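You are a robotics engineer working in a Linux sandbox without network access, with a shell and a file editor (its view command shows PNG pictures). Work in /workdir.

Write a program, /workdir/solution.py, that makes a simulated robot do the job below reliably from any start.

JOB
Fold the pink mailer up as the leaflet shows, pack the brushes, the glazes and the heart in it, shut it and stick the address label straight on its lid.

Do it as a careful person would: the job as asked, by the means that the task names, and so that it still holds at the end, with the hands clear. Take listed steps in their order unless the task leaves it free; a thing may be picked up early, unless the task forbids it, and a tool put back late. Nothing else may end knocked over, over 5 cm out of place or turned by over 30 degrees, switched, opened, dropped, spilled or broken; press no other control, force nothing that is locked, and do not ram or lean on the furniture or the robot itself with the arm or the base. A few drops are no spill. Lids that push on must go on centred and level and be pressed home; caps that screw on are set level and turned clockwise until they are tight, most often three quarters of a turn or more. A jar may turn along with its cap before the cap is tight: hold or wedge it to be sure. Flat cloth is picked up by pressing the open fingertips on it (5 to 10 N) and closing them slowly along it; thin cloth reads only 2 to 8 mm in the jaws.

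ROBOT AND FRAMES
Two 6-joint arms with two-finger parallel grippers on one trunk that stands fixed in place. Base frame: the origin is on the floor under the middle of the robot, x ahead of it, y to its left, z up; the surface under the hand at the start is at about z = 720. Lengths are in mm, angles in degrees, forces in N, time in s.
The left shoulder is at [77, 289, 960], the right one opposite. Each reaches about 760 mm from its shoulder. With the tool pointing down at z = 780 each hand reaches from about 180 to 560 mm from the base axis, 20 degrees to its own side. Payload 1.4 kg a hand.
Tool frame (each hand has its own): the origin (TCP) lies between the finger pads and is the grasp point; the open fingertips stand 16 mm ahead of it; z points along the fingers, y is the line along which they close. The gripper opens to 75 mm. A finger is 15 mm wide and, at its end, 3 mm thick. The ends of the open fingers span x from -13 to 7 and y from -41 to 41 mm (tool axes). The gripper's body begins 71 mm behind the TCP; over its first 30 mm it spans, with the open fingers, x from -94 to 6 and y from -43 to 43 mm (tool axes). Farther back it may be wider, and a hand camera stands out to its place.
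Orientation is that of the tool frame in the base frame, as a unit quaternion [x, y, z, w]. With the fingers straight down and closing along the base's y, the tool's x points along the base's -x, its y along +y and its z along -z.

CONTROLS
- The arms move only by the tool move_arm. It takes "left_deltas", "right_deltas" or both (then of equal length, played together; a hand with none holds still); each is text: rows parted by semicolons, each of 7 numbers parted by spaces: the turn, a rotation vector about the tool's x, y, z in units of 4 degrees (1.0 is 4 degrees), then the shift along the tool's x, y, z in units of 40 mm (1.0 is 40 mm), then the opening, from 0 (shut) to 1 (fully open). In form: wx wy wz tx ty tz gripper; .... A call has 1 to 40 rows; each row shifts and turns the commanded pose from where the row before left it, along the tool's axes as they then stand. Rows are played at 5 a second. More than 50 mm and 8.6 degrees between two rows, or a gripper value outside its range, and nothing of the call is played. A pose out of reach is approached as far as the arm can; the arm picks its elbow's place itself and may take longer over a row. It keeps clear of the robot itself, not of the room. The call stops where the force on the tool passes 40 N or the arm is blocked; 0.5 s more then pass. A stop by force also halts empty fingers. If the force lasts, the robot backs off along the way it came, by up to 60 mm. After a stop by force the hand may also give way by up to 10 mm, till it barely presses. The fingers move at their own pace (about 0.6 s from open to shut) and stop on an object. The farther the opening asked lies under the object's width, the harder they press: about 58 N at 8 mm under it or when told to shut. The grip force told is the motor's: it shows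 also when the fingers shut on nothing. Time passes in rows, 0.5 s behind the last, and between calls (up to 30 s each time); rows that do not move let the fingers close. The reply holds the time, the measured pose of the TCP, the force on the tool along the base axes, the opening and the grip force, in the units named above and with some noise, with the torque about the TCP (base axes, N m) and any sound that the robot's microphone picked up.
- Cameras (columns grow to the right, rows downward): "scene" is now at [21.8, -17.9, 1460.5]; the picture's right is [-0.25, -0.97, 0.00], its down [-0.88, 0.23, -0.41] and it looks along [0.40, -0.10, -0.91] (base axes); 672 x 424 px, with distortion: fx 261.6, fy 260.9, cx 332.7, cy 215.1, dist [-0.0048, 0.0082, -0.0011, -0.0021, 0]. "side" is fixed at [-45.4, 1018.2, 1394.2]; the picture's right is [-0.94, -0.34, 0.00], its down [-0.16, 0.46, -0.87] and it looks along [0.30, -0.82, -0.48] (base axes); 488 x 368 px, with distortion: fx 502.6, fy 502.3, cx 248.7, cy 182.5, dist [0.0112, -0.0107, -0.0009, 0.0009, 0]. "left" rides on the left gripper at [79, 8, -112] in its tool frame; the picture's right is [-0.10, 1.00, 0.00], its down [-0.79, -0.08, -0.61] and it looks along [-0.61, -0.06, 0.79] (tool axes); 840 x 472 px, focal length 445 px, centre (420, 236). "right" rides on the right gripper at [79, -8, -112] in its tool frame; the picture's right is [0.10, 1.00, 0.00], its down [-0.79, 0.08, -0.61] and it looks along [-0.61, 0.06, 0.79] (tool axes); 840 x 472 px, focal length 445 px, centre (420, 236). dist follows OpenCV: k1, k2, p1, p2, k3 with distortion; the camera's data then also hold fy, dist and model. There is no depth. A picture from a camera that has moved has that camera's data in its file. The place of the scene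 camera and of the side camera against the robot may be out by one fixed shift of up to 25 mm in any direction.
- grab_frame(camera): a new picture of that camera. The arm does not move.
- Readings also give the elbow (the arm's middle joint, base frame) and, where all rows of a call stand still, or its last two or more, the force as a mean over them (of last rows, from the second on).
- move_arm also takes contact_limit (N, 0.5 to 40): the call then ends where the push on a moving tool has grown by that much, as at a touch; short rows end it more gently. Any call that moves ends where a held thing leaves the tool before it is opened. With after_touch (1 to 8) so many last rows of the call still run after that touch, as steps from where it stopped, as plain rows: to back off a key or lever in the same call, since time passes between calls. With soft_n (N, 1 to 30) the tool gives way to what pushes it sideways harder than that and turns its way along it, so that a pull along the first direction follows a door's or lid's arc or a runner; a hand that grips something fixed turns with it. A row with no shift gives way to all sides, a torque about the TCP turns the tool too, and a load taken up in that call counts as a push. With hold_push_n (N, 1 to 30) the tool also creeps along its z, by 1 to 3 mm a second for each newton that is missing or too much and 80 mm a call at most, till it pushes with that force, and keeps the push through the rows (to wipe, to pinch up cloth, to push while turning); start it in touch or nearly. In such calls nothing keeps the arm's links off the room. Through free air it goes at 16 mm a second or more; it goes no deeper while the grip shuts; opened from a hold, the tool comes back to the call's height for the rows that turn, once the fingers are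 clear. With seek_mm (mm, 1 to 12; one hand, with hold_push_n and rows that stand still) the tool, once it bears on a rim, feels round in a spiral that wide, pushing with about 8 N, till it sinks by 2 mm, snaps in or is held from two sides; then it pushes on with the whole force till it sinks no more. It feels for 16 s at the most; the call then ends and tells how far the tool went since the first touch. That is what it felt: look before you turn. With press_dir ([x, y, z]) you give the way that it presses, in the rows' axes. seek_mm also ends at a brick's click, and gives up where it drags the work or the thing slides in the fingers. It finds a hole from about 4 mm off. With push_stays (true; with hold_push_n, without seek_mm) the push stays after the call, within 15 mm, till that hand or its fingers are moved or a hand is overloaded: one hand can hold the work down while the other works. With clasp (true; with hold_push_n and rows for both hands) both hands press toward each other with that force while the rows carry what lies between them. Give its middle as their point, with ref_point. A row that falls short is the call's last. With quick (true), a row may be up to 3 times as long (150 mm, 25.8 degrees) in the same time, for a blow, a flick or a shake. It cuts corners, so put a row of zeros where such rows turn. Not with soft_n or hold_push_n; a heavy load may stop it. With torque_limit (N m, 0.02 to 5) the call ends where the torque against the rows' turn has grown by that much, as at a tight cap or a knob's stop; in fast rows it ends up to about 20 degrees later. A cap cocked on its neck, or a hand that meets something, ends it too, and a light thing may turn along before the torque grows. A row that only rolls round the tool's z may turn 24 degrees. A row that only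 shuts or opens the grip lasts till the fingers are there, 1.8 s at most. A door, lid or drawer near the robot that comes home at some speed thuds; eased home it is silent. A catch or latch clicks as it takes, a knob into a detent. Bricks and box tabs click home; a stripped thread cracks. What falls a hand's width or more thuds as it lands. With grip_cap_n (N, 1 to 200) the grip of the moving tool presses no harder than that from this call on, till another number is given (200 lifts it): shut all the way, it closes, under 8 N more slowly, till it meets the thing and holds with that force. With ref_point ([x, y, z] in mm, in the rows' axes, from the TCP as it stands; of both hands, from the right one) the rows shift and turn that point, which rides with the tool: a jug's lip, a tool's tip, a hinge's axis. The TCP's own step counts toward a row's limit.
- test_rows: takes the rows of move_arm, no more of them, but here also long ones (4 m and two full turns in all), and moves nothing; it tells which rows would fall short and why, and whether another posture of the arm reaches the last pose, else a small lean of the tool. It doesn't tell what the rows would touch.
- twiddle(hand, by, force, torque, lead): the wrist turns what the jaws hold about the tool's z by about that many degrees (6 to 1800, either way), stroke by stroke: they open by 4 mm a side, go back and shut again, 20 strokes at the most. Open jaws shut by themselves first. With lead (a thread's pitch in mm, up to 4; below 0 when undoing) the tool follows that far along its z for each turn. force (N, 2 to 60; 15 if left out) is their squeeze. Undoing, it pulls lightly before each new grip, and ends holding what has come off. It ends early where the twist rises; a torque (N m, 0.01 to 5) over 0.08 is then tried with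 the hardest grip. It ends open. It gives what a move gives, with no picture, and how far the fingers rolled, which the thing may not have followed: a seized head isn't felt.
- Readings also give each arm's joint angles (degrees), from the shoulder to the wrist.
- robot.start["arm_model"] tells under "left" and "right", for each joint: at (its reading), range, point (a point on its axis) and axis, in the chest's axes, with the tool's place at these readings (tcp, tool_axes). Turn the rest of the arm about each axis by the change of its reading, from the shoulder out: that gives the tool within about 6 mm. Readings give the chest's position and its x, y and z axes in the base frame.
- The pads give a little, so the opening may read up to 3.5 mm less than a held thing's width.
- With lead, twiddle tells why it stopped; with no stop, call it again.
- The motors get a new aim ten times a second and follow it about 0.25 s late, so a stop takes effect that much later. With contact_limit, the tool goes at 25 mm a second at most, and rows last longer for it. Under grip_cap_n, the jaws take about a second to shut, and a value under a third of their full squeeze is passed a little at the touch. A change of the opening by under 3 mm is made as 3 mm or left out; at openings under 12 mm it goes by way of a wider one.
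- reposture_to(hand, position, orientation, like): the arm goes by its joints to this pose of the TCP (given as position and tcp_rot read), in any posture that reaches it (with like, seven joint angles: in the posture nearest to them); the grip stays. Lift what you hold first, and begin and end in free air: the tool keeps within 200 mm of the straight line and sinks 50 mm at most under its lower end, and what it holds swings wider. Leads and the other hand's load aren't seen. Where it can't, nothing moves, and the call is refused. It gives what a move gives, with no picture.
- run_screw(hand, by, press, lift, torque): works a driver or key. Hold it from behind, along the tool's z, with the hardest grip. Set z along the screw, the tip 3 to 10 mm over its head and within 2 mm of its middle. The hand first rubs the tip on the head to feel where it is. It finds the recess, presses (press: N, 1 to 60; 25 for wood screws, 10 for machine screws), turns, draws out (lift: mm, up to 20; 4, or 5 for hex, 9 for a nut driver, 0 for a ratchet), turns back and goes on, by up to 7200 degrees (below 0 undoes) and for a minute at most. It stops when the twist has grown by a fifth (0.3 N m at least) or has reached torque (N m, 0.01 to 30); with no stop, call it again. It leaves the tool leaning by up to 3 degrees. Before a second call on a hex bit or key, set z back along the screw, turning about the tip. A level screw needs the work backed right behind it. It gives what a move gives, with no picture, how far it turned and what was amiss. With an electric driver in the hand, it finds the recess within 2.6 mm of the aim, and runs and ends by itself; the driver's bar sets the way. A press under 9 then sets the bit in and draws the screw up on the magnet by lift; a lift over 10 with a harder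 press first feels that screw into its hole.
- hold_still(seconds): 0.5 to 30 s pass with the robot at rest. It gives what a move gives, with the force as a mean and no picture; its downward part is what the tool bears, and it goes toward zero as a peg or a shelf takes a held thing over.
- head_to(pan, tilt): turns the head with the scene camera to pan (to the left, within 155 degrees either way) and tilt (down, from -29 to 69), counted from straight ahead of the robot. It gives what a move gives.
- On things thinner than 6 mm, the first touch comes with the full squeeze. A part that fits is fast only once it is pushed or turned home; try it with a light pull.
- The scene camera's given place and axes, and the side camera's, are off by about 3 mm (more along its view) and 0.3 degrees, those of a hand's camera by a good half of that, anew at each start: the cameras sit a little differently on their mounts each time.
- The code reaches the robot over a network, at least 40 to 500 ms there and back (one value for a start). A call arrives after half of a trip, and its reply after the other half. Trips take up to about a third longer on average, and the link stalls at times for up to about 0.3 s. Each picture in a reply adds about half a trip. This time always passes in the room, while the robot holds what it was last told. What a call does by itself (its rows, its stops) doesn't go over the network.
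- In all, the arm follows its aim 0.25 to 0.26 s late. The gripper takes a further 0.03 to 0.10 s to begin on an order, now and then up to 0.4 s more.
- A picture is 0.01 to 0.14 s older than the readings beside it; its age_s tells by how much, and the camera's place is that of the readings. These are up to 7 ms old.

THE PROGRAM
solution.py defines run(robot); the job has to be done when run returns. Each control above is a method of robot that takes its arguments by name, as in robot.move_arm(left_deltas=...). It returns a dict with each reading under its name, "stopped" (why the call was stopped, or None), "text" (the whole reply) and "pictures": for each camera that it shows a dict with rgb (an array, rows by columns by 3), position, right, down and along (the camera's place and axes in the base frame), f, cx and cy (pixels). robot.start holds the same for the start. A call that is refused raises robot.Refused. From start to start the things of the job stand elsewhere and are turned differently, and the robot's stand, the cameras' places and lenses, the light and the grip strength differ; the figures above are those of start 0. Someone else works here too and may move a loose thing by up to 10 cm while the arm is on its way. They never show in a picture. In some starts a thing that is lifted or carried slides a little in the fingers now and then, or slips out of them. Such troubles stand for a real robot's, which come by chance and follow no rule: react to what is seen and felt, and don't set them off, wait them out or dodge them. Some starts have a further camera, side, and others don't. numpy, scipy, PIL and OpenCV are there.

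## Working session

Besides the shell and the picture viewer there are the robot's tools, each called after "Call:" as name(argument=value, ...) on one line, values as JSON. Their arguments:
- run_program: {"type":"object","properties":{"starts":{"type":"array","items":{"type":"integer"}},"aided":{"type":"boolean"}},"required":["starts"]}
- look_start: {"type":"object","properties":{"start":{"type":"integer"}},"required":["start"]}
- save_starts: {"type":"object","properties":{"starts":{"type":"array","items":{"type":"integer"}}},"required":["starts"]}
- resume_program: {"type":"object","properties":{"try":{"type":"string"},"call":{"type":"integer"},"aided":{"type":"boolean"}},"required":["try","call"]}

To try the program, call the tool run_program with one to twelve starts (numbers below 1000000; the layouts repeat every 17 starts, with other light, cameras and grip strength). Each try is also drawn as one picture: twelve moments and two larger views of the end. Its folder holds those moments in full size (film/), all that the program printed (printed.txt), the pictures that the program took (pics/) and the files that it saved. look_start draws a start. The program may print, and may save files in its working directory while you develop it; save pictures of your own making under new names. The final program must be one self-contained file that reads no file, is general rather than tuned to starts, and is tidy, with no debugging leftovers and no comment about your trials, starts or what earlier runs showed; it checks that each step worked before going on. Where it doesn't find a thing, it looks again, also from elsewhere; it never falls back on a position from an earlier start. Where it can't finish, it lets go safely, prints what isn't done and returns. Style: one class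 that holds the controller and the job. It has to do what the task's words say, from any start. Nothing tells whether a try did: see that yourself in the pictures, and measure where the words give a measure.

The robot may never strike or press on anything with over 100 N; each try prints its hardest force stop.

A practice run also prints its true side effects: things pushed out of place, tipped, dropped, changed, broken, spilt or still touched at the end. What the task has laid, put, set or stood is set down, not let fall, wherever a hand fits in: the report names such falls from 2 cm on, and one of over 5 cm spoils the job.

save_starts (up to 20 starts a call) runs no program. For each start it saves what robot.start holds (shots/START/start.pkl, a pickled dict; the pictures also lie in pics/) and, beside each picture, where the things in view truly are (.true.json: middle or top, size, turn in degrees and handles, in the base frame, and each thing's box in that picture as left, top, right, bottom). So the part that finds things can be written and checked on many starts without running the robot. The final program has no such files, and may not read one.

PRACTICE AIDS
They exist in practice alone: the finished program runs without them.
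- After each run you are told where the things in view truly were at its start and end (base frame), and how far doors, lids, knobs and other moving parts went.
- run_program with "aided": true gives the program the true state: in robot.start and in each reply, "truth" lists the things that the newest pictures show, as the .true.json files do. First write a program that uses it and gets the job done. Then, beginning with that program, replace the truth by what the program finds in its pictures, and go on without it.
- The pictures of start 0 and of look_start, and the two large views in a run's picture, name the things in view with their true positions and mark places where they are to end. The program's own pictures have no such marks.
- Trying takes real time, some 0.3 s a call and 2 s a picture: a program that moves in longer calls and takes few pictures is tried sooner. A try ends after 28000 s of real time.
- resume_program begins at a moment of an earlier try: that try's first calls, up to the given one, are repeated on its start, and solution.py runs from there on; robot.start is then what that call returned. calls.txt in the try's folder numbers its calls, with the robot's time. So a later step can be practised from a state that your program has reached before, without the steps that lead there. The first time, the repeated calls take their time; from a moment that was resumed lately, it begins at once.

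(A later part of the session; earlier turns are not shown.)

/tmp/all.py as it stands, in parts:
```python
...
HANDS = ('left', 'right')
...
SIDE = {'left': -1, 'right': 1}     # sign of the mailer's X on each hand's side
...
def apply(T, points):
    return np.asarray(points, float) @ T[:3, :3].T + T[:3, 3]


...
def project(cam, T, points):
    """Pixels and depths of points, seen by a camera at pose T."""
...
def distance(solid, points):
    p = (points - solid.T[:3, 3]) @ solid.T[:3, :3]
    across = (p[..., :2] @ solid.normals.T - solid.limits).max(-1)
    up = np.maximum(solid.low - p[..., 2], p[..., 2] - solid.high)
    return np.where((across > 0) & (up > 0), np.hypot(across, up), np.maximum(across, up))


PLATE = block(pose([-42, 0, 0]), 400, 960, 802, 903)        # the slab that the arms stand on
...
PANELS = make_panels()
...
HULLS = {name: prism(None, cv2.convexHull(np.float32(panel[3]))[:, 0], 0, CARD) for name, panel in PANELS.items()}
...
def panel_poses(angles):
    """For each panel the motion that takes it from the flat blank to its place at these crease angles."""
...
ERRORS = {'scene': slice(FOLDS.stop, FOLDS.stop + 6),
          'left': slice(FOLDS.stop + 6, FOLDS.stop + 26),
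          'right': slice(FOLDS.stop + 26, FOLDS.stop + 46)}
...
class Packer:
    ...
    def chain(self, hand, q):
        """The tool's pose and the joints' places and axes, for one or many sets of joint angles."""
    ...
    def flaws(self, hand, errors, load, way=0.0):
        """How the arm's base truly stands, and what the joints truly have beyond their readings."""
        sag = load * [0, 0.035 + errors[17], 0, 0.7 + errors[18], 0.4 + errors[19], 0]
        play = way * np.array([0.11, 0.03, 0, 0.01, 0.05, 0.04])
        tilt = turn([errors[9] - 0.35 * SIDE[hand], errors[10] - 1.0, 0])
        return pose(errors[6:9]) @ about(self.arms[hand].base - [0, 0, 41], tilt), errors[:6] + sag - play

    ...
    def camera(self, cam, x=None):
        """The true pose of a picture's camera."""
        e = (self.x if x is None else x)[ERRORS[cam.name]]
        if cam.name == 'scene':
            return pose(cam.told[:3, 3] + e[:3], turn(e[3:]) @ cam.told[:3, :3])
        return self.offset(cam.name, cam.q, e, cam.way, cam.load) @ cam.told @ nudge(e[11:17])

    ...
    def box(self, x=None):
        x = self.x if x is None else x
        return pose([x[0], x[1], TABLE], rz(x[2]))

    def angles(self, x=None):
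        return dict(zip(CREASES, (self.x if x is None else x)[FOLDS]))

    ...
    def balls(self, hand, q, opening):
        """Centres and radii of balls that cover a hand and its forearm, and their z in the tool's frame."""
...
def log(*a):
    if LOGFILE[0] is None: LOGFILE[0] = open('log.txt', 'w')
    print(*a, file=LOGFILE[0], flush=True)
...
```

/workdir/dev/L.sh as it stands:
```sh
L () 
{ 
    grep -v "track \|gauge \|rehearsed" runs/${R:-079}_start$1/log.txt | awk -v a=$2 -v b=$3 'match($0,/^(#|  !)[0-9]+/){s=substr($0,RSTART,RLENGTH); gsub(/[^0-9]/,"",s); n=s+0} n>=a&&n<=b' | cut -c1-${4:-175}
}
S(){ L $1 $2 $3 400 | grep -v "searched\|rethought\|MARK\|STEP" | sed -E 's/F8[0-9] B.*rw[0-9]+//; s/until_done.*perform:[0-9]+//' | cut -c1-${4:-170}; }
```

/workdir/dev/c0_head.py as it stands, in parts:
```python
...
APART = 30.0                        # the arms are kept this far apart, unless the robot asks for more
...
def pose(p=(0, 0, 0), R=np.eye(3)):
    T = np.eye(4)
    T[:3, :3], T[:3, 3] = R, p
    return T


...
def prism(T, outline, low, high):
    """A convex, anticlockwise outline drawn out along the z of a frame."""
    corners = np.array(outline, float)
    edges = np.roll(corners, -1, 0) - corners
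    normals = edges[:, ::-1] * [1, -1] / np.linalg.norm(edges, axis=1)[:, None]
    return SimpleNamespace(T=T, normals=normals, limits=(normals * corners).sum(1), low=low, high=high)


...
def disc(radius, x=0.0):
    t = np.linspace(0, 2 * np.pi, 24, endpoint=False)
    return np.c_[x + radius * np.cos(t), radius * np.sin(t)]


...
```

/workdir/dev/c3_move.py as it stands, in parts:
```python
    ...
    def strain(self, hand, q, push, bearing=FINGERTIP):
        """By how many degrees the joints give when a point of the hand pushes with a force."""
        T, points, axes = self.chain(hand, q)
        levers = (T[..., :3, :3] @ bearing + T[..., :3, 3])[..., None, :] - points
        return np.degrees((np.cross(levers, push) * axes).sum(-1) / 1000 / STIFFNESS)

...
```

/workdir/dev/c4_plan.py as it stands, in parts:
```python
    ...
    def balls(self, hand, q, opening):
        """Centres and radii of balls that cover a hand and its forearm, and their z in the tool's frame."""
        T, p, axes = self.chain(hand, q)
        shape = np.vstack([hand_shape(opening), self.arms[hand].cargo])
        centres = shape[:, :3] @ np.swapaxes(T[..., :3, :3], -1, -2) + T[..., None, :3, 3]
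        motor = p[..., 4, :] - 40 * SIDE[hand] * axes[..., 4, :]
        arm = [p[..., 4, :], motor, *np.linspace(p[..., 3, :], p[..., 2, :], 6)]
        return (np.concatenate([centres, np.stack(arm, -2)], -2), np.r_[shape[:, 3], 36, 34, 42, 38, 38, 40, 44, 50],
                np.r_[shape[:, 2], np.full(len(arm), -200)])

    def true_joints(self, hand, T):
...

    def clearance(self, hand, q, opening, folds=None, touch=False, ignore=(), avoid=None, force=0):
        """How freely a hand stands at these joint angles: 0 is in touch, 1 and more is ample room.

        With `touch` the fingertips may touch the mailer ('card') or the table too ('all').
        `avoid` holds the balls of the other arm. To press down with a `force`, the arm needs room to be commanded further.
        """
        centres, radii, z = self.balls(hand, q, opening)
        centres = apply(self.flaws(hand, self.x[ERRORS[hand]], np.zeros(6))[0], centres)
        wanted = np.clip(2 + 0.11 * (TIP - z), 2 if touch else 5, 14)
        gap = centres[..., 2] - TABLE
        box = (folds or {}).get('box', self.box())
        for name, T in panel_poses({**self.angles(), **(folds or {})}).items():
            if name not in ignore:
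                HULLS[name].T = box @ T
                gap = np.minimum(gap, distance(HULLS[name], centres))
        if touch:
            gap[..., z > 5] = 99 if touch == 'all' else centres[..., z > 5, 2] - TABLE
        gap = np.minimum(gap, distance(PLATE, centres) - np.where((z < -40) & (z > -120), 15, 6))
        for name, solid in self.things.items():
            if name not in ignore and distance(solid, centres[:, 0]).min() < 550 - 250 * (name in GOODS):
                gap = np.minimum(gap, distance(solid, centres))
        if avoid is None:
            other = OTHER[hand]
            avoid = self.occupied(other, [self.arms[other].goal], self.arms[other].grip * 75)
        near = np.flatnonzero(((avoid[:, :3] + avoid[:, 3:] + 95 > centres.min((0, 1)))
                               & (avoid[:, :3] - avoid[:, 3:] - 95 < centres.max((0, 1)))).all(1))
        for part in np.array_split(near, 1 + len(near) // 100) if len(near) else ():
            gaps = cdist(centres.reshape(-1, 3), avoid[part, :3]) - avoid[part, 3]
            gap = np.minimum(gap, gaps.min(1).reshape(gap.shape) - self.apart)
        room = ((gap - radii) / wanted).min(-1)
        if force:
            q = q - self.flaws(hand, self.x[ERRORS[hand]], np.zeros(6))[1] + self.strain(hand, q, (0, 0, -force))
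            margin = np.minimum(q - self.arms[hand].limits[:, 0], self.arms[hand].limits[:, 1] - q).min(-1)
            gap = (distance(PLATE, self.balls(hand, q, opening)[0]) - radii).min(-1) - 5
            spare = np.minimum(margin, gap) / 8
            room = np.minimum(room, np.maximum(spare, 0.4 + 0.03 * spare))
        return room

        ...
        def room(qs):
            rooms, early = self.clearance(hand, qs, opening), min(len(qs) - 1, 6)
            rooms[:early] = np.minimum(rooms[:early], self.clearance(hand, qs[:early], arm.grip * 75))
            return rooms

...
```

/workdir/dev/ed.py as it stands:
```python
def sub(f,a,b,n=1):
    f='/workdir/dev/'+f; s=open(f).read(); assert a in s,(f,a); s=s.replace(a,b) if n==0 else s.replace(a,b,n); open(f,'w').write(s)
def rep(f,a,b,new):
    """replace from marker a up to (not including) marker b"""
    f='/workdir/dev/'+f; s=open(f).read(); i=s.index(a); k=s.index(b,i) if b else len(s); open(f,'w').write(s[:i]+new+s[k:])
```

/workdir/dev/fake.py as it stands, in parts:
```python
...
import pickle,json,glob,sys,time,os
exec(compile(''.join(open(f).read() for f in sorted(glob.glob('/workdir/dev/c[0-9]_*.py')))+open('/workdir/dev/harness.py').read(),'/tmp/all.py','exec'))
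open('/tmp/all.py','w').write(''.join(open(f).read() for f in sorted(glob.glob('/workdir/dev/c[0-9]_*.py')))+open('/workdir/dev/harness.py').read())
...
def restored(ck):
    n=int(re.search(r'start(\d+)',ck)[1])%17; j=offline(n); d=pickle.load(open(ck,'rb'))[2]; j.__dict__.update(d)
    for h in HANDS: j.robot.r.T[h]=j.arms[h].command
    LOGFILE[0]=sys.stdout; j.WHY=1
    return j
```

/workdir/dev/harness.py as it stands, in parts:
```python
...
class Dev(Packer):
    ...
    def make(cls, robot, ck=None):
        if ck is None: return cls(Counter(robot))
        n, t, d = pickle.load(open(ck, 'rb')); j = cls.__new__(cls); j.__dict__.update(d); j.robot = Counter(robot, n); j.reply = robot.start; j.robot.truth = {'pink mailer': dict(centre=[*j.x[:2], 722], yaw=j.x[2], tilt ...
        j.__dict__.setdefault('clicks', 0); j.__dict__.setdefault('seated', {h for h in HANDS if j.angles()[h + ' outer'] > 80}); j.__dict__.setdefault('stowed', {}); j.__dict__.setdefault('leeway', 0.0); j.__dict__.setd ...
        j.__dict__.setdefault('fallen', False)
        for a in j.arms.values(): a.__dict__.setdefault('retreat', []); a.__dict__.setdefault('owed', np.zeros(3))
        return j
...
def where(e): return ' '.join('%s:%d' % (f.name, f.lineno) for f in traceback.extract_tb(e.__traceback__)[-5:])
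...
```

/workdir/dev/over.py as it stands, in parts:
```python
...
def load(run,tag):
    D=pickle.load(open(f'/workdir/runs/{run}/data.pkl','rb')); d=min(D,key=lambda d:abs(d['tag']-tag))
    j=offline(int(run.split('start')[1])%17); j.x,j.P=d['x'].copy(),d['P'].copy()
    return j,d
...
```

View /tmp/m.png

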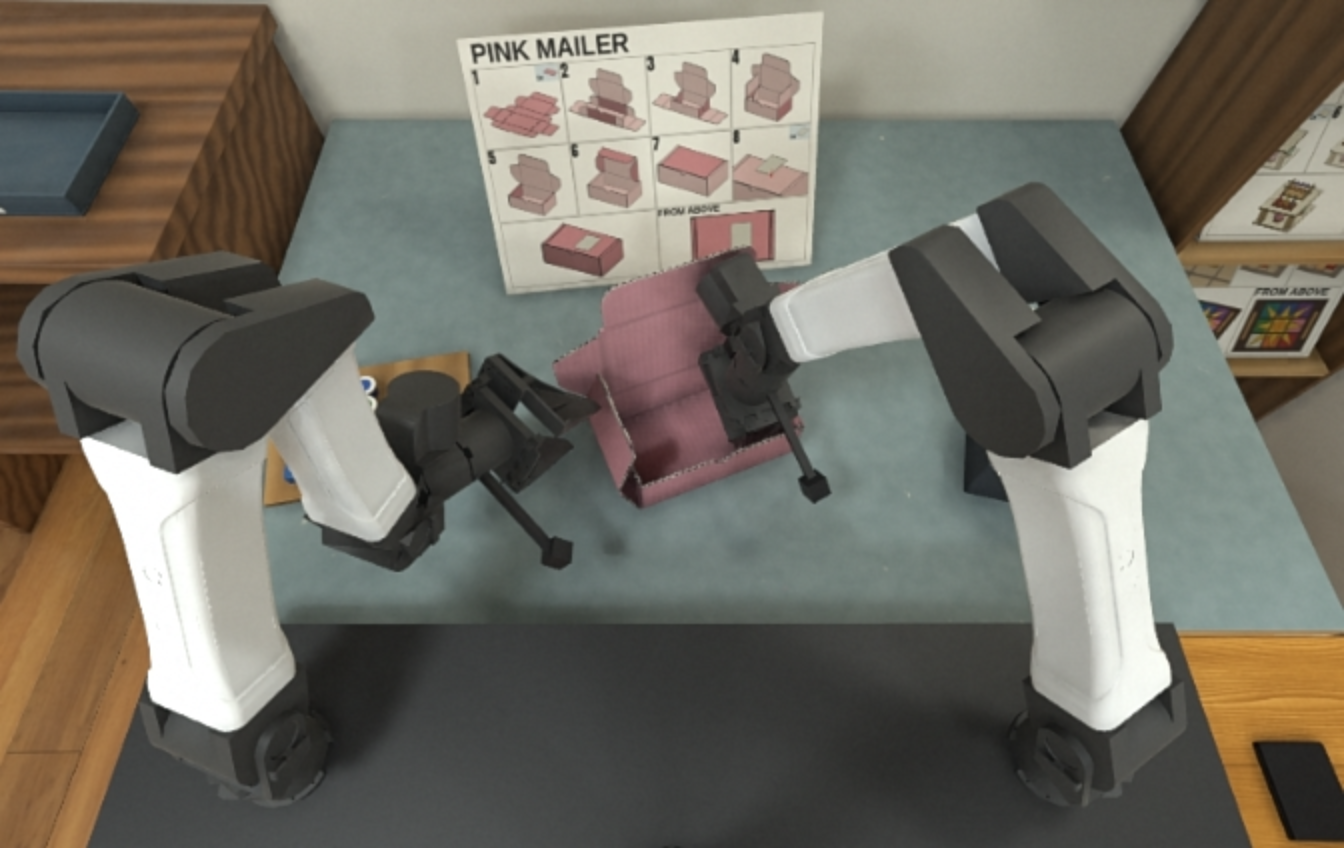

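```bash
cd /workdir; cat dev/over.py | head -30; cat > /tmp/t4.py <<'E'
exec(open('/workdir/dev/fake.py').read())
j=restored('/workdir/runs/083_start45/ck_wall1.pkl')
d=[d for d in pickle.load(open('/workdir/runs/083_start45/data.pkl','rb')) if d['tag']==373][0]
print(d['cam'].keys()); j.x=d['x']
for h in HANDS:
    T,p,ax=j.chain(h,d['q'][h][None]); print(h,p[0].round().tolist(),ax[0].round(2).tolist())
    c,r,z=j.balls(h,d['q'][h][None],d['o'][h]); print(c[0,-8:].round())
    for name,T in panel_poses(j.angles()).items():
        if name in('lid','flap'):
            HULLS[name].T=j.box()@T; g=distance(HULLS[name],c[0])-r; print(name,g.min().round(),g.argmin()-len(g))
print(apply(j.box()@panel_poses(j.angles())['flap'],np.c_[np.array(PANELS['flap'].outline)[:,:2],np.zeros(len(PANELS['flap'].outline))]).round())
E
python3 /tmp/t4.py 2>&1 | cut -c1-300; ls runs/083_start45/film; ls runs/083_start45/pics | grep side
```

```text
"""over.py run tag ... : draws the estimated outline on saved pictures (tag = call number of the picture)"""
import sys
exec(open('/workdir/dev/fake.py').read())
LOGFILE[0]=sys.stdout
def load(run,tag):
    D=pickle.load(open(f'/workdir/runs/{run}/data.pkl','rb')); d=min(D,key=lambda d:abs(d['tag']-tag))
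    j=offline(int(run.split('start')[1])%17); j.x,j.P=d['x'].copy(),d['P'].copy()
    return j,d
if __name__=='__main__':
    ims=[]
    for a in sys.argv[1:]:
        run,tag=a.split(':'); j,d=load(run,int(tag)); cam=SimpleNamespace(**d['cam']); im=cv2.imdecode(d['png'],1)[...,::-1].copy()
        T=inverse(j.box())@j.camera(cam)
        for name,P in panel_poses(j.angles()).items():
            uv,z=project(cam,T,apply(P,RIMS[name][0]))
            for u,v in uv[z>20]:
                if abs(u)<3000 and abs(v)<3000: cv2.circle(im,(int(u),int(v)),1,(0,255,0),-1)
        cv2.putText(im,'%s %d'%(run,d['tag']),(5,20),0,0.6,(0,255,255),2); ims.append(cv2.resize(im,(640,380)))
    if len(ims)%2: ims.append(ims[0]*0)
    cv2.imwrite('/tmp/m.png',np.vstack([np.hstack(ims[k:k+2]) for k in range(0,len(ims),2)]))
dict_keys(['name', 'told', 'fx', 'fy', 'cx', 'cy', 'dist'])
left [[60.0, 300.0, 960.0], [79.0, 293.0, 960.0], [215.0, 241.0, 1180.0], [223.0, 239.0, 928.0], [285.0, 215.0, 894.0], [285.0, 215.0, 894.0]] [[-0.0, -0.0, -1.0], [0.35, 0.94, -0.0], [0.35, 0.94, -0.0], [0.35, 0.94, -0.0], [0.43, -0.16, 0.89], [-0.74, 0.51, 0.45]]
[[ 285.  215.  894.]
 [ 302.  209.  929.]
 [ 223.  239.  928.]
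 [ 222.  239.  978.]
 [ 220.  240. 1029.]
 [ 219.  240. 1079.]
 [ 217.  241. 1129.]
 [ 215.  241. 1180.]]
lid 37.0 -151
flap 57.0 -135
right [[60.0, -300.0, 960.0], [77.0, -290.0, 960.0], [237.0, -197.0, 1149.0], [399.0, -102.0, 980.0], [412.0, -94.0, 908.0], [412.0, -94.0, 908.0]] [[0.0, 0.0, 1.0], [-0.5, 0.86, 0.0], [-0.5, 0.86, 0.0], [-0.5, 0.86, 0.0], [-0.84, -0.49, -0.21], [0.21, 0.04, -0.98]]
[[ 412.  -94.  908.]
 [ 446.  -74.  916.]
 [ 399. -102.  980.]
 [ 367. -121. 1014.]
 [ 334. -140. 1048.]
 [ 302. -159. 1081.]
 [ 269. -178. 1115.]
 [ 237. -197. 1149.]]
lid 5.0 -65
flap 10.0 -7
Traceback (most recent call last):
  File "/tmp/t4.py", line 11, in <module>
    print(apply(j.box()@panel_poses(j.angles())['flap'],np.c_[np.array(PANELS['flap'].outline)[:,:2],np.zeros(len(PANELS['flap'].outline))]).round())
                                                                       ^^^^^^^^^^^^^^^^^^^^^^
AttributeError: 'tuple' object has no attribute 'outline'
00_0s.png
01_56s.png
02_132s.png
03_223s.png
04_327s.png
05_515s.png
06_776s.png
07_861s.png
08_1005s.png
09_1119s.png
10_1391s.png
11_1617s.png
000_side.json
000_side.png
```

```bash
cd /workdir; cat > /tmp/t4.py <<'E'
exec(open('/workdir/dev/over.py').read().split("if __name__")[0])
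j,d=load('083_start45',373); cam=SimpleNamespace(**d['cam']); im=cv2.resize(cv2.imdecode(d['png'],1)[...,::-1].copy(),None,fx=5,fy=5,interpolation=cv2.INTER_CUBIC)
im=np.clip((im/255.)**0.6*255,0,255).astype(np.uint8)
T=j.camera(cam)
for h in HANDS:
    _,p,ax=j.chain(h,d['q'][h][None]); base=j.flaws(h,j.x[ERRORS[h]],np.zeros(6))[0]
    a=-SIDE[h]*ax[0,4]; u=ax[0,5]; v=np.cross(a,u)
    for off,col in ((0,(255,0,0)),(40,(0,255,0)),(80,(0,0,255))):
        P=np.array([p[0,4]+off*a+32*(np.cos(t)*u+np.sin(t)*v) for t in np.linspace(0,6.28,40)])
        uv,z=project(cam,T,apply(base,P))
        for x,y in uv: cv2.circle(im,(int(x*5+2),int(y*5+2)),2,col,-1)
cv2.imwrite('/tmp/m.png',im[550:1500,750:2200])
E
python3 /tmp/t4.py
```

```text
(no output)
```

View /tmp/m.png

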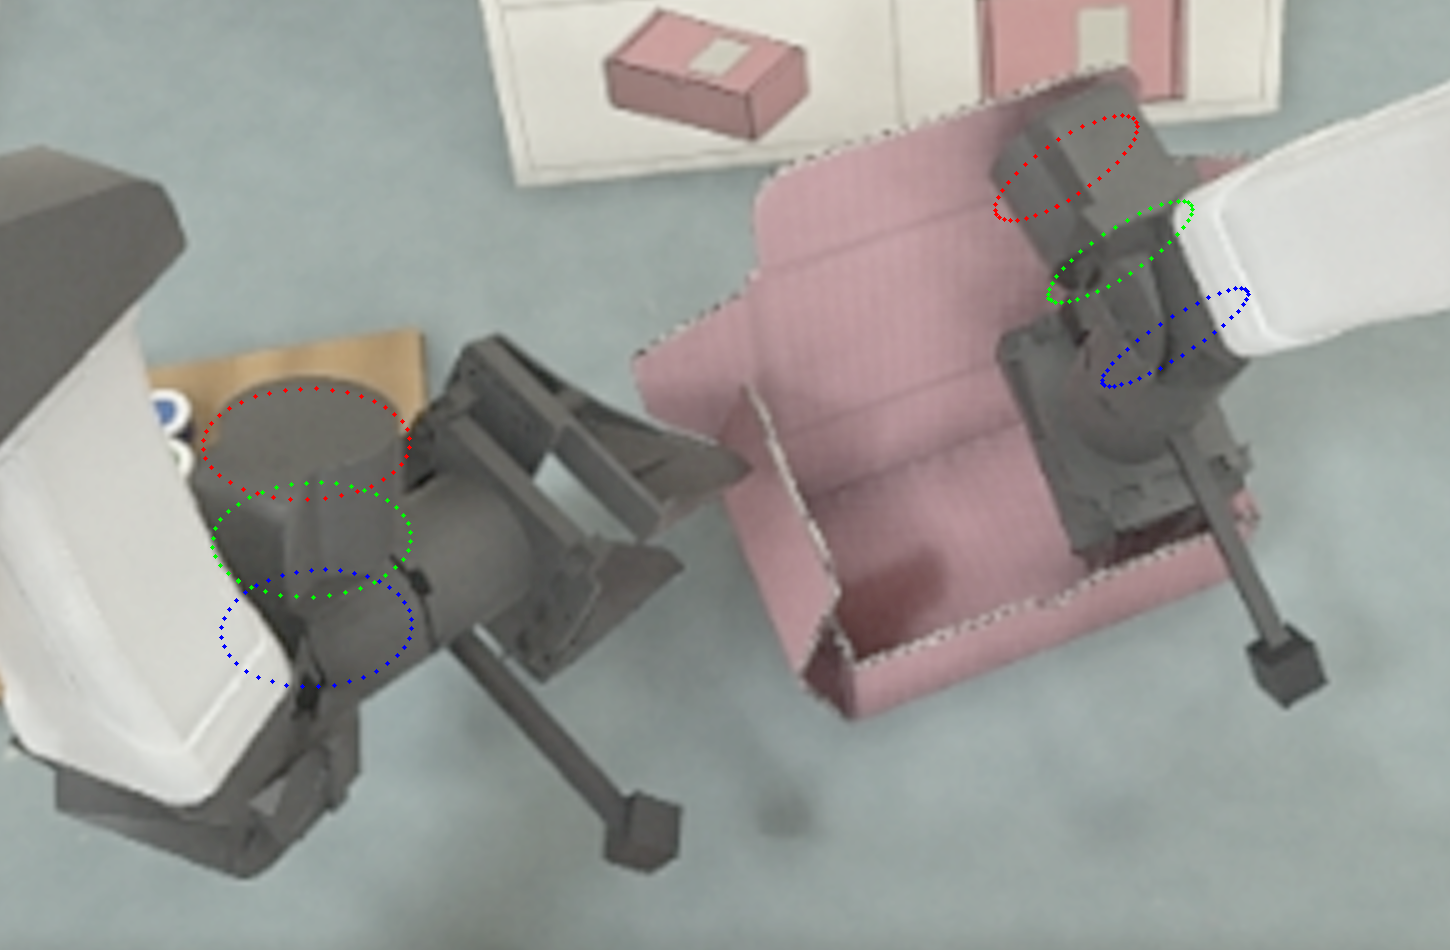

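```bash
cd /workdir/dev; cat > /tmp/ed1.py <<'E'
from ed import *
sub('c4_plan.py','''        motor = p[..., 4, :] - 40 * SIDE[hand] * axes[..., 4, :]
        arm = [p[..., 4, :], motor, *np.linspace(p[..., 3, :], p[..., 2, :], 6)]
        return (np.concatenate([centres, np.stack(arm, -2)], -2), np.r_[shape[:, 3], 36, 34, 42, 38, 38, 40, 44, 50],
                np.r_[shape[:, 2], np.full(len(arm), -200)])
''','''        wrist, out, along = p[..., 4, :], -SIDE[hand] * axes[..., 4, :], axes[..., 5, :]
        motor = [wrist + 73 * out + x * along + y * np.cross(out, along) for x, y in disc(21)[::4]]
        arm = [*motor, wrist + 40 * out, wrist, *np.linspace(p[..., 3, :], p[..., 2, :], 6)]
        radii = np.r_[shape[:, 3], np.full(len(motor), 14), 34, 36, 42, 38, 38, 40, 44, 50]
        return np.concatenate([centres, np.stack(arm, -2)], -2), radii, np.r_[shape[:, 2], np.full(len(arm), -200)]
''')
E
PYTHONPATH=. python3 /tmp/ed1.py; grep -n "def disc" -A4 c0_head.py; grep -n "self.balls" c*.py | cut -c1-150; cd ..; . dev/L.sh; R=083 L 68 178 290 210 | head -60
```

```text
137:def disc(radius, x=0.0):
138-    t = np.linspace(0, 2 * np.pi, 24, endpoint=False)
139-    return np.c_[x + radius * np.cos(t), radius * np.sin(t)]
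140-
141-
c4_plan.py:25:        centres, radii, _ = self.balls(hand, self.true_joints(hand, np.array(poses))[0], opening)
c4_plan.py:35:        centres, radii, z = self.balls(hand, q, opening)
c4_plan.py:62:            gap = (distance(PLATE, self.balls(hand, q, opening)[0]) - radii).min(-1) - 5
#180 t535 watched | box[347, -68, 722] y-137 t0 F80 lbe99 rbe96 | off [10.9 -3.3  0.5] F-4 
#180 t535 STEP bending the front by 66 degrees | box[347, -68, 722] y-137 t0 F80 lbe99 rbe96 | off [10.9 -3.3  0.5] F-4 
MARK bending_the_front_by_66_degrees call 180 time 535 cpu 36
#185 t554 holds r miss[ 3.   0.7 -0.2] F[ 2  1 19] o60 | 
#189 t561 pinched l miss[0.7 0.3 0.7] F[-1 -3  1] o2 | F85 lfe34
#190 t563 swing 70 l miss[ 1.5 -0.4  1.9] F[ 0 -4  0] o2 | lfe69
#191 t565 swing 100 l miss[ 1.  -0.2  0.5] F[ 0  1 -1] o2 | lfe99
#192 t567 swing 130 l miss[ 0.5 -0.2  0.3] F[ 1  3 -1] o2 | box[347, -68, 721] y-137 t0 lfe129
#193 t569 swing 162 l miss[ 0.2 -0.3  0.4] F[ 2  4 -1] o2 | lfe161
#195 t597 swing 125 l miss[1.4 0.1 0.7] F[ 0 -5 -1] o2 | box[347, -67, 722] y-137 t0 lfe125
#196 t598 swing 94 l miss[2.2 0.3 1.6] F[ 1 -4  0] o2 | lfe94
#203 t614 watched | box[347, -67, 722] y-137 t0 F83 lfe94 lbe99 rbe96 | off [12.5 -3.2  0.4] F-9 
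#203 t614 STEP bending the front ear by 80 degrees | box[347, -67, 722] y-137 t0 F83 lfe94 lbe99 rbe96 | off [12.5 -3.2  0.4] F-9 
#209 t636 pinched r miss[-2.   1.3  0. ] F[ 2 -1  0] o2 | box[348, -67, 722] y-137 t0 rbe99
#213 t643 dragged r miss[-0.5 -0.8  0.1] F[-1  2  0] o2 | box[306, -198, 722] y-98 t0
#217 t649 watched | box[306, -198, 721] y-98 t0 F83 lfe94 lbe99 rbe99 | off [12.7 -4.   0.1] F-8 
#222 t665 holds l miss[-2.9 -2.  -1.6] F[ 1  0 16] o60 | 
  !223 ["right hand out of reach, approached as far as the arm can: row 3 (row 3: the arm would meet the robot's body; short by 8.0 mm and 0.0 degrees)"]
   q [51.4, 51.4, 0.0, 86.5, 30.7, 92.0, 6.8] [-22.8, 1.7, 0.0, 149.9, 36.5, 89.2, 67.5] 59.9 56.0
  TROUBLE bending the front ear by 80 degrees an arm was stopped: out of reach move:943 play:936 drive:891 <genexpr>:891 send:920
#230 t684 watched | box[306, -198, 722] y-98 t0 F83 lfe94 lbe99 rbe99 | off [12.5 -3.4  0.1] F-9 
#230 t684 STEP bending the front ear by 80 degrees | box[306, -198, 722] y-98 t0 F83 lfe94 lbe99 rbe99 | off [12.5 -3.4  0.1] F-9 
#235 t704 holds l miss[-0.9 -0.4 -2. ] F[ 1  0 16] o60 | box[306, -198, 721] y-98 t0
  !236 ["right hand out of reach, approached as far as the arm can: row 6 (row 6: the arm would meet the robot's body; short by 6.0 mm and 0.0 degrees)"]
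   q [48.8, 62.3, 0.0, 64.9, 54.8, 91.1, 44.0] [-22.0, 7.7, 0.0, 151.4, 29.9, 89.3, 66.7] 59.9 56.0
  TROUBLE bending the front ear by 80 degrees an arm was stopped: out of reach move:943 play:936 drive:891 <genexpr>:891 send:920
#243 t724 watched | box[306, -197, 722] y-98 t0 F83 lfe94 lbe99 rbe99 | off [12.2 -3.2  0.1] F-9 
#243 t724 STEP bending the front ear by 80 degrees | box[306, -197, 722] y-98 t0 F83 lfe94 lbe99 rbe99 | off [12.2 -3.2  0.1] F-9 
#248 t744 holds l miss[-3.3 -2.2 -1.6] F[-1 -1 16] o60 | box[306, -197, 721] y-98 t0
  !249 ["right hand out of reach, approached as far as the arm can: row 4 (row 4: the arm would meet the robot's body; short by 8.0 mm and 0.0 degrees)"]
   q [51.7, 48.0, 0.0, 94.2, 21.7, 92.8, 5.4] [-22.6, 3.7, 0.0, 149.8, 35.6, 88.8, 68.3] 59.9 56.0
  TROUBLE bending the front ear by 80 degrees an arm was stopped: out of reach move:943 play:936 drive:891 <genexpr>:891 send:920
#256 t763 watched | box[306, -197, 722] y-98 t0 F83 lfe94 lbe99 rbe99 | off [12.  -3.7  0.2] F-9 
#256 t763 STEP bending the front ear by 80 degrees | box[306, -197, 722] y-98 t0 F83 lfe94 lbe99 rbe99 | off [12.  -3.7  0.2] F-9 
#261 t784 holds l miss[-0.4 -2.1 -1.6] F[-1 -1 16] o60 | box[306, -197, 721] y-98 t0
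  !262 ["right hand out of reach, approached as far as the arm can: row 4 (row 4: the arm would meet the robot's body; short by 5.0 mm and 0.0 degrees)"]
   q [50.4, 60.6, 0.0, 67.9, 51.3, 93.4, 41.2] [-21.8, 3.8, 0.0, 150.1, 34.8, 89.7, 69.0] 59.9 56.0
  TROUBLE bending the front ear by 80 degrees an arm was stopped: out of reach move:943 play:936 drive:891 <genexpr>:891 send:920
#269 t803 watched | box[306, -197, 722] y-98 t0 F83 lfe94 lbe99 rbe99 | off [12.  -3.3  0.2] F-9 
#269 t803 STEP bending the front ear by 80 degrees | box[306, -197, 722] y-98 t0 F83 lfe94 lbe99 rbe99 | off [12.  -3.3  0.2] F-9 
#274 t823 holds l miss[-0.8 -3.3 -1.7] F[-2 -1 15] o60 | 
  !275 ["right hand out of reach, approached as far as the arm can: row 6 (row 6: the arm would meet the robot's body; short by 5.0 mm and 0.0 degrees)"]
   q [49.4, 61.4, 0.0, 66.6, 53.9, 91.8, 42.8] [-21.9, 8.3, 0.0, 151.6, 29.0, 89.4, 68.7] 59.8 56.0
  TROUBLE bending the front ear by 80 degrees an arm was stopped: out of reach move:943 play:936 drive:891 <genexpr>:891 send:920
#282 t842 watched | box[306, -199, 722] y-98 t0 F83 lfe94 lbe99 rbe98 | off [12.2 -3.4  0.2] F-9 
#282 t842 STEP bending the front ear by 80 degrees | box[306, -199, 722] y-98 t0 F83 lfe94 lbe99 rbe98 | off [12.2 -3.4  0.2] F-9 
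FAILED bending the front ear by 80 degrees did not work run:2635 experiment:2651 fold:2455 bend:2418 until_done:2412
box[306, -199, 722] y-98 t0 F83 lfe94 lbe99 rbe98
```

```bash
cd /workdir; cat > /tmp/t5.py <<'E'
exec(open('/workdir/dev/fake.py').read())
j=restored('/workdir/runs/083_start68/ck_bending_the_front_by_66_degrees.pkl')
print({h:j.x[ERRORS[h]].round(1) for h in HANDS})
import ast
for f in sorted(glob.glob('/workdir/runs/0[78]*/log.txt')):
    L=open(f).read().split('\n')
    for a,b in zip(L,L[1:]):
        if "robot's body" in a and b.startswith('   q'):
            h=re.search(r'(left|right) hand out',a)[1]; qs=re.findall(r'\[([^]]*)\]',b); q=np.delete(np.array(qs[h=='right'].split(','),float),2); o=float(b.split()[-2+(h=='right')])
            c,r,z=j.balls(h,q[None],o); g=distance(PLATE,c[0])-r; k=g.argmin()
            print(f.split('/')[-2],h,q,'gap %.0f'%g[k],'ball',k-len(g),c[0,k].round(),r[k],z[k],re.search('short by.*mm',a)[0])
E
python3 /tmp/t5.py; grep -n "def flaws" -A16 dev/c1_arm.py; grep -n "def joints_for" -A14 dev/c1_arm.py
```

```text
{'left': array([ 0.5,  0.9,  0. , -4.8,  1.6,  7.5, -5.2,  2.5,  0.2, -0.3,  0. ,  0.3,  1.6,  0.2,  0.1,  0. , -0. ,  0. , -0.3,  0.2]), 'right': array([-0.2, -0. ,  0.1, -3.1,  0.1,  0.1,  1.3, -3.1,  0.3,  0.3,  0.5, -0.1,  0.5,  0.7, -0. ,  0.1,  0.1,  0. , -0.1,  0.1])}
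077_start29 right [ 25.6  22.3 158.9 -34.1  73.9 -23.6] gap 30 ball -15 [ 213. -264.  789.] 26.0 -122.0 short by 13.0 mm
077_start29 right [ 25.9  23.1 154.1 -29.2  78.8 -17.9] gap 37 ball -15 [ 220. -253.  795.] 26.0 -122.0 short by 5.0 mm
077_start36 left [ 48.2  29.9 133.3 -12.5  92.4  -0.5] gap 34 ball -15 [218. 128. 810.] 26.0 -122.0 short by 9.0 mm
077_start36 left [ 52.6  27.7 127.9   8.1 128.8  61.2] gap 11 ball -15 [195.  35. 812.] 26.0 -122.0 short by 5.0 mm
077_start38 right [ 46.   48.8 103.1  39.2  70.9  48.8] gap 8 ball -15 [192. -20. 877.] 26.0 -122.0 short by 8.0 mm
077_start40 right [-10.9  -7.5 141.7  41.   75.6  -5.2] gap 36 ball -15 [ 152. -317.  965.] 26.0 -122.0 short by 1.0 mm
079_start44 right [ 14.3 -25.3 147.3  34.6  92.1  19.5] gap 36 ball -15 [ 138. -240.  965.] 26.0 -122.0 short by 3.0 mm
079_start51 right [ 31.9 -20.5 142.   42.3  89.9  14.1] gap 34 ball -95 [ 189. -145.  918.] 0.0 -30.0 short by 3.0 mm
079_start51 right [ 31.8 -20.5 142.   42.3  89.9  14.1] gap 35 ball -95 [ 189. -145.  918.] 0.0 -30.0 short by 4.0 mm
079_start51 right [ 31.8 -20.5 142.1  42.3  89.8  14.1] gap 34 ball -95 [ 188. -145.  918.] 0.0 -30.0 short by 3.0 mm
079_start54 left [ 39.4  36.  127.9  17.2  70.3  77. ] gap 7 ball -15 [191.  31. 879.] 26.0 -122.0 short by 4.0 mm
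079_start54 left [ 39.4  35.9 127.9  17.3  70.3  76.9] gap 7 ball -15 [191.  31. 880.] 26.0 -122.0 short by 6.0 mm
083_start61 right [ 14.  -25.3 149.4  32.   92.3  20.6] gap 27 ball -15 [ 137. -239.  956.] 26.0 -122.0 short by 3.0 mm
083_start68 right [ 31.1 -18.9 142.2  40.5  88.9   7.9] gap 33 ball -95 [ 190. -150.  913.] 0.0 -30.0 short by 2.0 mm
083_start68 right [-22.8   1.7 149.9  36.5  89.2  67.5] gap 10 ball -73 [ 168. -415.  847.] 0.0 -46.0 short by 8.0 mm
083_start68 right [-22.    7.7 151.4  29.9  89.3  66.7] gap 9 ball -57 [ 167. -312.  833.] 0.0 -46.0 short by 6.0 mm
083_start68 right [-22.6   3.7 149.8  35.6  88.8  68.3] gap 10 ball -73 [ 168. -413.  842.] 0.0 -46.0 short by 8.0 mm
083_start68 right [-21.8   3.8 150.1  34.8  89.7  69. ] gap 11 ball -73 [ 169. -413.  842.] 0.0 -46.0 short by 5.0 mm
083_start68 right [-21.9   8.3 151.6  29.   89.4  68.7] gap 10 ball -73 [ 168. -412.  823.] 0.0 -46.0 short by 5.0 mm
112:    def flaws(self, hand, errors, load, way=0.0):
113-        """How the arm's base truly stands, and what the joints truly have beyond their readings."""
114-        sag = load * [0, 0.035 + errors[17], 0, 0.7 + errors[18], 0.4 + errors[19], 0]
115-        play = way * np.array([0.11, 0.03, 0, 0.01, 0.05, 0.04])
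116-        tilt = turn([errors[9] - 0.35 * SIDE[hand], errors[10] - 1.0, 0])
117-        return pose(errors[6:9]) @ about(self.arms[hand].base - [0, 0, 41], tilt), errors[:6] + sag - play
118-
119-    def offset(self, hand, q, errors=None, way=0.0, load=None):
120-        """The motion that leads from where the tool is read to where it truly is."""
121-        base, more = self.flaws(hand, self.x[ERRORS[hand]] if errors is None else errors,
122-                                self.load(hand, q) if load is None else load, way)
123-        true, read = self.chain(hand, np.array([q + more, q]))[0]
124-        return base @ true @ inverse(read)
125-
126-    def tool(self, hand):
127-        """The best estimate of where the tool truly is."""
128-        arm = self.arms[hand]
131:    def joints_for(self, hand, goal):
132-        """Joint readings at which the tool truly is at the goal, and the margin to the limits."""
133-        errors = self.x[ERRORS[hand]]
134-        q, margin = self.solve(hand, inverse(self.flaws(hand, errors, np.zeros(6))[0]) @ goal)
135-        q = q - self.flaws(hand, errors, self.load(hand, q - errors[:6]))[1]
136-        return q, self.solve(hand, self.chain(hand, q)[0])[1] if margin > -3 else margin
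```

```bash
cd /workdir; sed -n '100,160p' dev/c0_head.py; grep -n "apart\|APART" dev/c*.py | cut -c1-140; sed -n '/^class Packer/,/def take/p' dev/c1_arm.py
```

```text
    return [blend(A, B, i / n) for i in range(1, n + 1)]


def wrap(angle, period=360.0):
    return (angle + period / 2) % period - period / 2


def project(cam, T, points):
    """Pixels and depths of points, seen by a camera at pose T."""
    c = (points - T[:3, 3]) @ T[:3, :3]
    depth = np.maximum(c[..., 2], 1.0)
    x, y = c[..., 0] / depth, c[..., 1] / depth
    if cam.dist is not None:
        k1, k2, p1, p2, k3 = cam.dist
        r2 = np.minimum(x * x + y * y, 4.0)
        k = 1 + r2 * (k1 + r2 * (k2 + r2 * k3))
        x, y = (x * k + 2 * p1 * x * y + p2 * (r2 + 2 * x * x),
                y * k + 2 * p2 * x * y + p1 * (r2 + 2 * y * y))
    return np.stack([cam.fx * x + cam.cx, cam.fy * y + cam.cy], -1), c[..., 2]


def sample(image, uv, outside=np.nan):
    return map_coordinates(image, [uv[..., 1], uv[..., 0]], order=1, cval=outside)


def prism(T, outline, low, high):
    """A convex, anticlockwise outline drawn out along the z of a frame."""
    corners = np.array(outline, float)
    edges = np.roll(corners, -1, 0) - corners
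    normals = edges[:, ::-1] * [1, -1] / np.linalg.norm(edges, axis=1)[:, None]
    return SimpleNamespace(T=T, normals=normals, limits=(normals * corners).sum(1), low=low, high=high)


def oblong(length, width, y=0.0):
    return np.array([(1, -1), (1, 1), (-1, 1), (-1, -1)]) * [length / 2, width / 2] + [0, y]


def disc(radius, x=0.0):
    t = np.linspace(0, 2 * np.pi, 24, endpoint=False)
    return np.c_[x + radius * np.cos(t), radius * np.sin(t)]


def block(T, length, width, low, high):
    return prism(T, oblong(length, width), low, high)


def distance(solid, points):
    p = (points - solid.T[:3, 3]) @ solid.T[:3, :3]
    across = (p[..., :2] @ solid.normals.T - solid.limits).max(-1)
    up = np.maximum(solid.low - p[..., 2], p[..., 2] - solid.high)
    return np.where((across > 0) & (up > 0), np.hypot(across, up), np.maximum(across, up))


PLATE = block(pose([-42, 0, 0]), 400, 960, 802, 903)        # the slab that the arms stand on


def tilted(forward, leftward, twist):
    """The tool pointing down, twisted about the vertical, its fingers then swung forward and to the left."""
    return turn([leftward, -forward, 0]) @ rz(twist) @ DOWN


dev/c0_head.py:22:APART = 30.0                        # the arms are kept this far apart, unless the robot asks for more
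dev/c0_head.py:97:    """Poses after A up to B, at most `step` mm and `swing` degrees apart."""
dev/c1_arm.py:15:        self.apart = APART
dev/c3_move.py:67:        self.apart = min(self.apart + 12 * ('the other arm' in text), 66)
dev/c4_plan.py:57:            gap = np.minimum(gap, gaps.min(1).reshape(gap.shape) - self.apart)
dev/c4_plan.py:334:        self.apart = APART
class Packer:
    """The controller of the two arms, and the job."""

    def __init__(self, robot):
        self.robot = robot
        self.random = np.random.default_rng(0)
        self.things, self.places = {}, {}   # the solids to keep clear of, and the poses of things' tops
        self.stowed = {}                    # the poses, in the mailer's frame, of the goods that lie in the tray
        self.leeway = 0.0                   # how far the thing that is being packed may stay short of its row
        self.fallen = False                 # whether that thing has slipped out of the fingers
        self.edge = 0.0                     # x of the table's near edge
        self.carrier = None                 # the hand that has the mailer in its jaws
        self.apart = APART
        self.unfinished = set()             # the creases whose bending was broken off
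        self.clicks = 0                     # how many clicks have been heard since a wall was begun
        self.seated = set()                 # the side walls whose tabs have clicked
        self.label_laid = False             # whether the label has been brought down on the lid
        self.label_off = None               # by how many mm and degrees it was then seen off its place
        self.planned = np.eye(4)            # the mailer's pose for which the present step was planned
        self.room, self.least = 9.0, 0.1    # the least room in the plans made so far, and the least that will do
        self.arms = {hand: self.read_model(robot.start, hand) for hand in HANDS}
        self.take(robot.start)
        self.x = np.zeros(STATES)
        spread = np.zeros(STATES)
        spread[ERRORS['scene']] = SCENE_SPREAD
        for hand in HANDS:
            spread[ERRORS[hand]] = ARM_SPREAD
        self.P = np.diag(np.maximum(spread, 0.01) ** 2)
        for hand, arm in self.arms.items():
            arm.grip = min(1.0, arm.opening / 75)
            self.resync(hand)

    # ------------------------------------------------------------ kinematics

    @staticmethod
    def read_model(start, hand):
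        """The arm's measures, from its joints as they stand when all of them read zero."""
        model, used = start['arm_model'][hand], [0, 1, 3, 4, 5, 6]
        T, p = pose(start['chest position']), []
        for i in used:
            p.append(apply(T, model['point'][i]))
            T = T @ about(np.array(model['point'][i]), turn(unit(model['axis'][i]) * -model['at'][i]))
        tcp, fore = apply(T, model['tcp']), p[3] - p[2]
        return SimpleNamespace(
            limits=np.array(model['range'])[used], base=np.r_[p[0][:2], p[1][2]],
            links=np.array([p[1][0] - p[0][0], p[2][2] - p[1][2], np.linalg.norm(fore), p[5][2] - p[3][2]]),
            bend=np.arctan2(-fore[0], fore[2]), wrist=np.array([p[5][0] - tcp[0], 0, -abs(tcp[1] - p[4][1])]),
            q=None, way=np.zeros(6), bearing=FINGERTIP, owed=np.zeros(3), cargo=NO_CARGO, source=None, retreat=[])

    def take(self, reply):
```

```bash
cd /workdir/dev; cat > /tmp/ed1.py <<'E'
from ed import *
sub('c0_head.py','''# the slab that the arms stand on
''','''# the slab that the arms stand on
SHOULDERS = {hand: prism(pose([60, -300 * SIDE[hand], 0]), disc(62)[::2], 903, 1010) for hand in HANDS}
''')
sub('c0_head.py','''APART = 30.0                        # the arms are kept this far apart, unless the robot asks for more
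''','''APART, ALOOF = 30.0, 11.0           # how far the arms keep from each other and from the body, unless the robot asks for more
''')
sub('c1_arm.py','self.apart = APART','self.apart, self.aloof = APART, ALOOF')
sub('c4_plan.py','        self.apart = APART','        self.apart, self.aloof = APART, ALOOF')
sub('c3_move.py','''text), 66)
''','''text), 66)
        self.aloof = min(self.aloof + 6 * ("the robot's body" in text), 35)
''')
sub('c4_plan.py','''        gap = np.minimum(gap, distance(PLATE, centres) - np.where((z < -40) & (z > -120), 15, 6))
''','''        plate = distance(PLATE, centres) - np.where((z < -40) & (z > -120), 15, 6)
        gap, close = np.minimum(gap, plate), (plate - radii).min(-1) < 70
''')
sub('c4_plan.py','''        if force:
            q = q - self.flaws(hand, self.x[ERRORS[hand]], np.zeros(6))[1] + self.strain(hand, q, (0, 0, -force))
            margin = np.minimum(q - self.arms[hand].limits[:, 0], self.arms[hand].limits[:, 1] - q).min(-1)
            gap = (distance(PLATE, self.balls(hand, q, opening)[0]) - radii).min(-1) - 5
            spare = np.minimum(margin, gap) / 8
''','''        q = q - self.x[ERRORS[hand]][:6]
        if close.any():
            room[close] = np.minimum(room[close], self.off_body(hand, q[close], opening) / 7)
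        if force:
            q = q + self.strain(hand, q, (0, 0, -force))
            margin = np.minimum(q - self.arms[hand].limits[:, 0], self.arms[hand].limits[:, 1] - q).min(-1)
            spare = np.minimum(margin, self.off_body(hand, q, opening) + 6) / 8
''')
sub('c4_plan.py','''    def clearance(self''','''    def off_body(self, hand, q, opening):
        """How much nearer to its body the robot would let a hand come that is told to take these joint angles."""
        centres, radii, z = self.balls(hand, q, opening)
        gap = np.minimum(distance(PLATE, centres), np.where(z > -200, distance(SHOULDERS[hand], centres), 99))
        return (gap - radii).min(-1) - self.aloof

    def clearance(self''')
sub('harness.py',"j.__dict__.setdefault('fallen', False)","j.__dict__.setdefault('fallen', False); j.__dict__.setdefault('aloof', ALOOF)")
E
PYTHONPATH=. python3 /tmp/ed1.py; cd ..; sed -i 's/c,r,z=j.balls(h,q\[None\],o); g=/print(round(j.off_body(h,q[None],o)[0]),end=" "); c,r,z=j.balls(h,q[None],o); g=/' /tmp/t5.py; python3 /tmp/t5.py | cut -c1-60; . dev/L.sh; R=083 L 66 20 60 200; grep -n "track" runs/083_start66/log.txt | sed -n '8,30p'
```

```text
{'left': array([ 0.5,  0.9,  0. , -4.8,  1.6,  7.5, -5.2,  2
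19 077_start29 right [ 25.6  22.3 158.9 -34.1  73.9 -23.6] g
26 077_start29 right [ 25.9  23.1 154.1 -29.2  78.8 -17.9] g
23 077_start36 left [ 48.2  29.9 133.3 -12.5  92.4  -0.5] ga
0 077_start36 left [ 52.6  27.7 127.9   8.1 128.8  61.2] gap
-3 077_start38 right [ 46.   48.8 103.1  39.2  70.9  48.8] g
-3 077_start40 right [-10.9  -7.5 141.7  41.   75.6  -5.2] g
1 079_start44 right [ 14.3 -25.3 147.3  34.6  92.1  19.5] ga
-4 079_start51 right [ 31.9 -20.5 142.   42.3  89.9  14.1] g
-4 079_start51 right [ 31.8 -20.5 142.   42.3  89.9  14.1] g
-4 079_start51 right [ 31.8 -20.5 142.1  42.3  89.8  14.1] g
-4 079_start54 left [ 39.4  36.  127.9  17.2  70.3  77. ] ga
-4 079_start54 left [ 39.4  35.9 127.9  17.3  70.3  76.9] ga
1 083_start61 right [ 14.  -25.3 149.4  32.   92.3  20.6] ga
-4 083_start68 right [ 31.1 -18.9 142.2  40.5  88.9   7.9] g
-1 083_start68 right [-22.8   1.7 149.9  36.5  89.2  67.5] g
-2 083_start68 right [-22.    7.7 151.4  29.9  89.3  66.7] g
-1 083_start68 right [-22.6   3.7 149.8  35.6  88.8  68.3] g
0 083_start68 right [-21.8   3.8 150.1  34.8  89.7  69. ] ga
-1 083_start68 right [-21.9   8.3 151.6  29.   89.4  68.7] g
#28 t70 watched | box[378, 41, 721] y-65 t0 | off [-1.9 -0.  -0.6]  
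  found leaflet 0.89 [737.5   3.  720. ]
  found feeder 0.92 [ 406.6 -369.4  795. ]
  found glazes 0.69 [547. 452. 748.]
  seek scene brushes 0.85 [-1.  -3.5 -4.5]
  seek scene heart 0.94 [ -7.8 -15.4  -5. ]
#28 t70 surveyed | box[378, 41, 721] y-65 t0 | off [-1.9 -0.  -0.6]  
MARK cal call 28 time 70 cpu 7
ERR brushes [-2.2  1.2  0.   0.6]
ERR glazes [-2.8  1.   0.   0.1]
ERR heart [-4.9 -0.3  0.   4.1]
ERR board [-0.7  0.5  0.   1.6]
ERR label [ 3.1  1.  -1.   5.1]
edge 235 leaflet [737.5   3.  720. ] {'left': np.float64(970.0), 'right': np.float64(-955.0)}
  TROUBLE bending the back ear by 80 degrees the mailer is not where it was until_done:2406 perform:1301 fold_back_ear:1597 start_fold:1431 approach:1316
#36 t94 watched | box[378, 41, 721] y-65 t0 | off [-2.  -0.2 -0.6]  
#36 t94 STEP bending the back ear by 80 degrees | box[378, 41, 721] y-65 t0 | off [-2.  -0.2 -0.6]  
#46 t121 shut l miss[ 0.  -2.9 -1.2] F[-7  0 27] o63 | box[379, 39, 722] y-66 t0
#47 t125 rolled l miss[ 0.4 -3.  -2.2] F[-8  0 25] o63 | box[379, 38, 722] y-66 t0 lbe3
#48 t128 rolled l miss[ 3.2 -1.6 -3.3] F[-9  0 25] o62 | lbe27
#49 t130 rolled l miss[ 2.7 -1.4 -7.3] F[-7  1 25] o54 | lbe49
#52 t137 back l miss[-1.2 -2.1 -3.1] F[ 2  1 -1] o75 | box[381, 35, 722] y-65 t0 lbe21
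#53 t139 pried l miss[-0.3 -1.3 -1.6] F[ 1  0 -1] o75 | 
  TROUBLE bending the back ear by 80 degrees the mailer is not where it was until_done:2406 perform:1301 fold_back_ear:1598 approach:1316
11:  track right 190 1.00 moved [-0.2  1.3 -0.1]
12:  track right 192 0.98 moved [ 0.3 -0.1  0. ]
13:  track right 167 1.00 moved [-0.   0.2  0. ]
14:  track scene 380 0.97 moved [-0.2  0.1  0. ]
30:  track left 111 0.22 moved [-0.6  1.5  0. ]
32:  track scene 379 0.97 moved [-0.2 -0.1  0.1]
38:  track left 110 0.55 moved [-0.8  1.5 -0.2]
45:  track left 168 0.15 moved [ 1.8 -4.2  0.2]
47:  track scene 381 0.97 moved [ 2.9 -7.2  0.2]
53:  track left 136 0.06 moved [-0.   0.4  0. ]
55:  track scene 380 0.97 moved [ 0.  -0.1 -0. ]
61:  track left 149 0.05 moved [-0.1  0.3  0. ]
63:  track scene 380 0.97 moved [-0.   0.2  0. ]
69:  track left 148 0.11 moved [-0.1  0.2  0. ]
71:  track scene 381 0.97 moved [-0.1 -0.1  0. ]
77:  track left 153 0.08 moved [-0.   0.3  0.1]
79:  track scene 380 0.97 moved [-0.1 -0.1  0. ]
```

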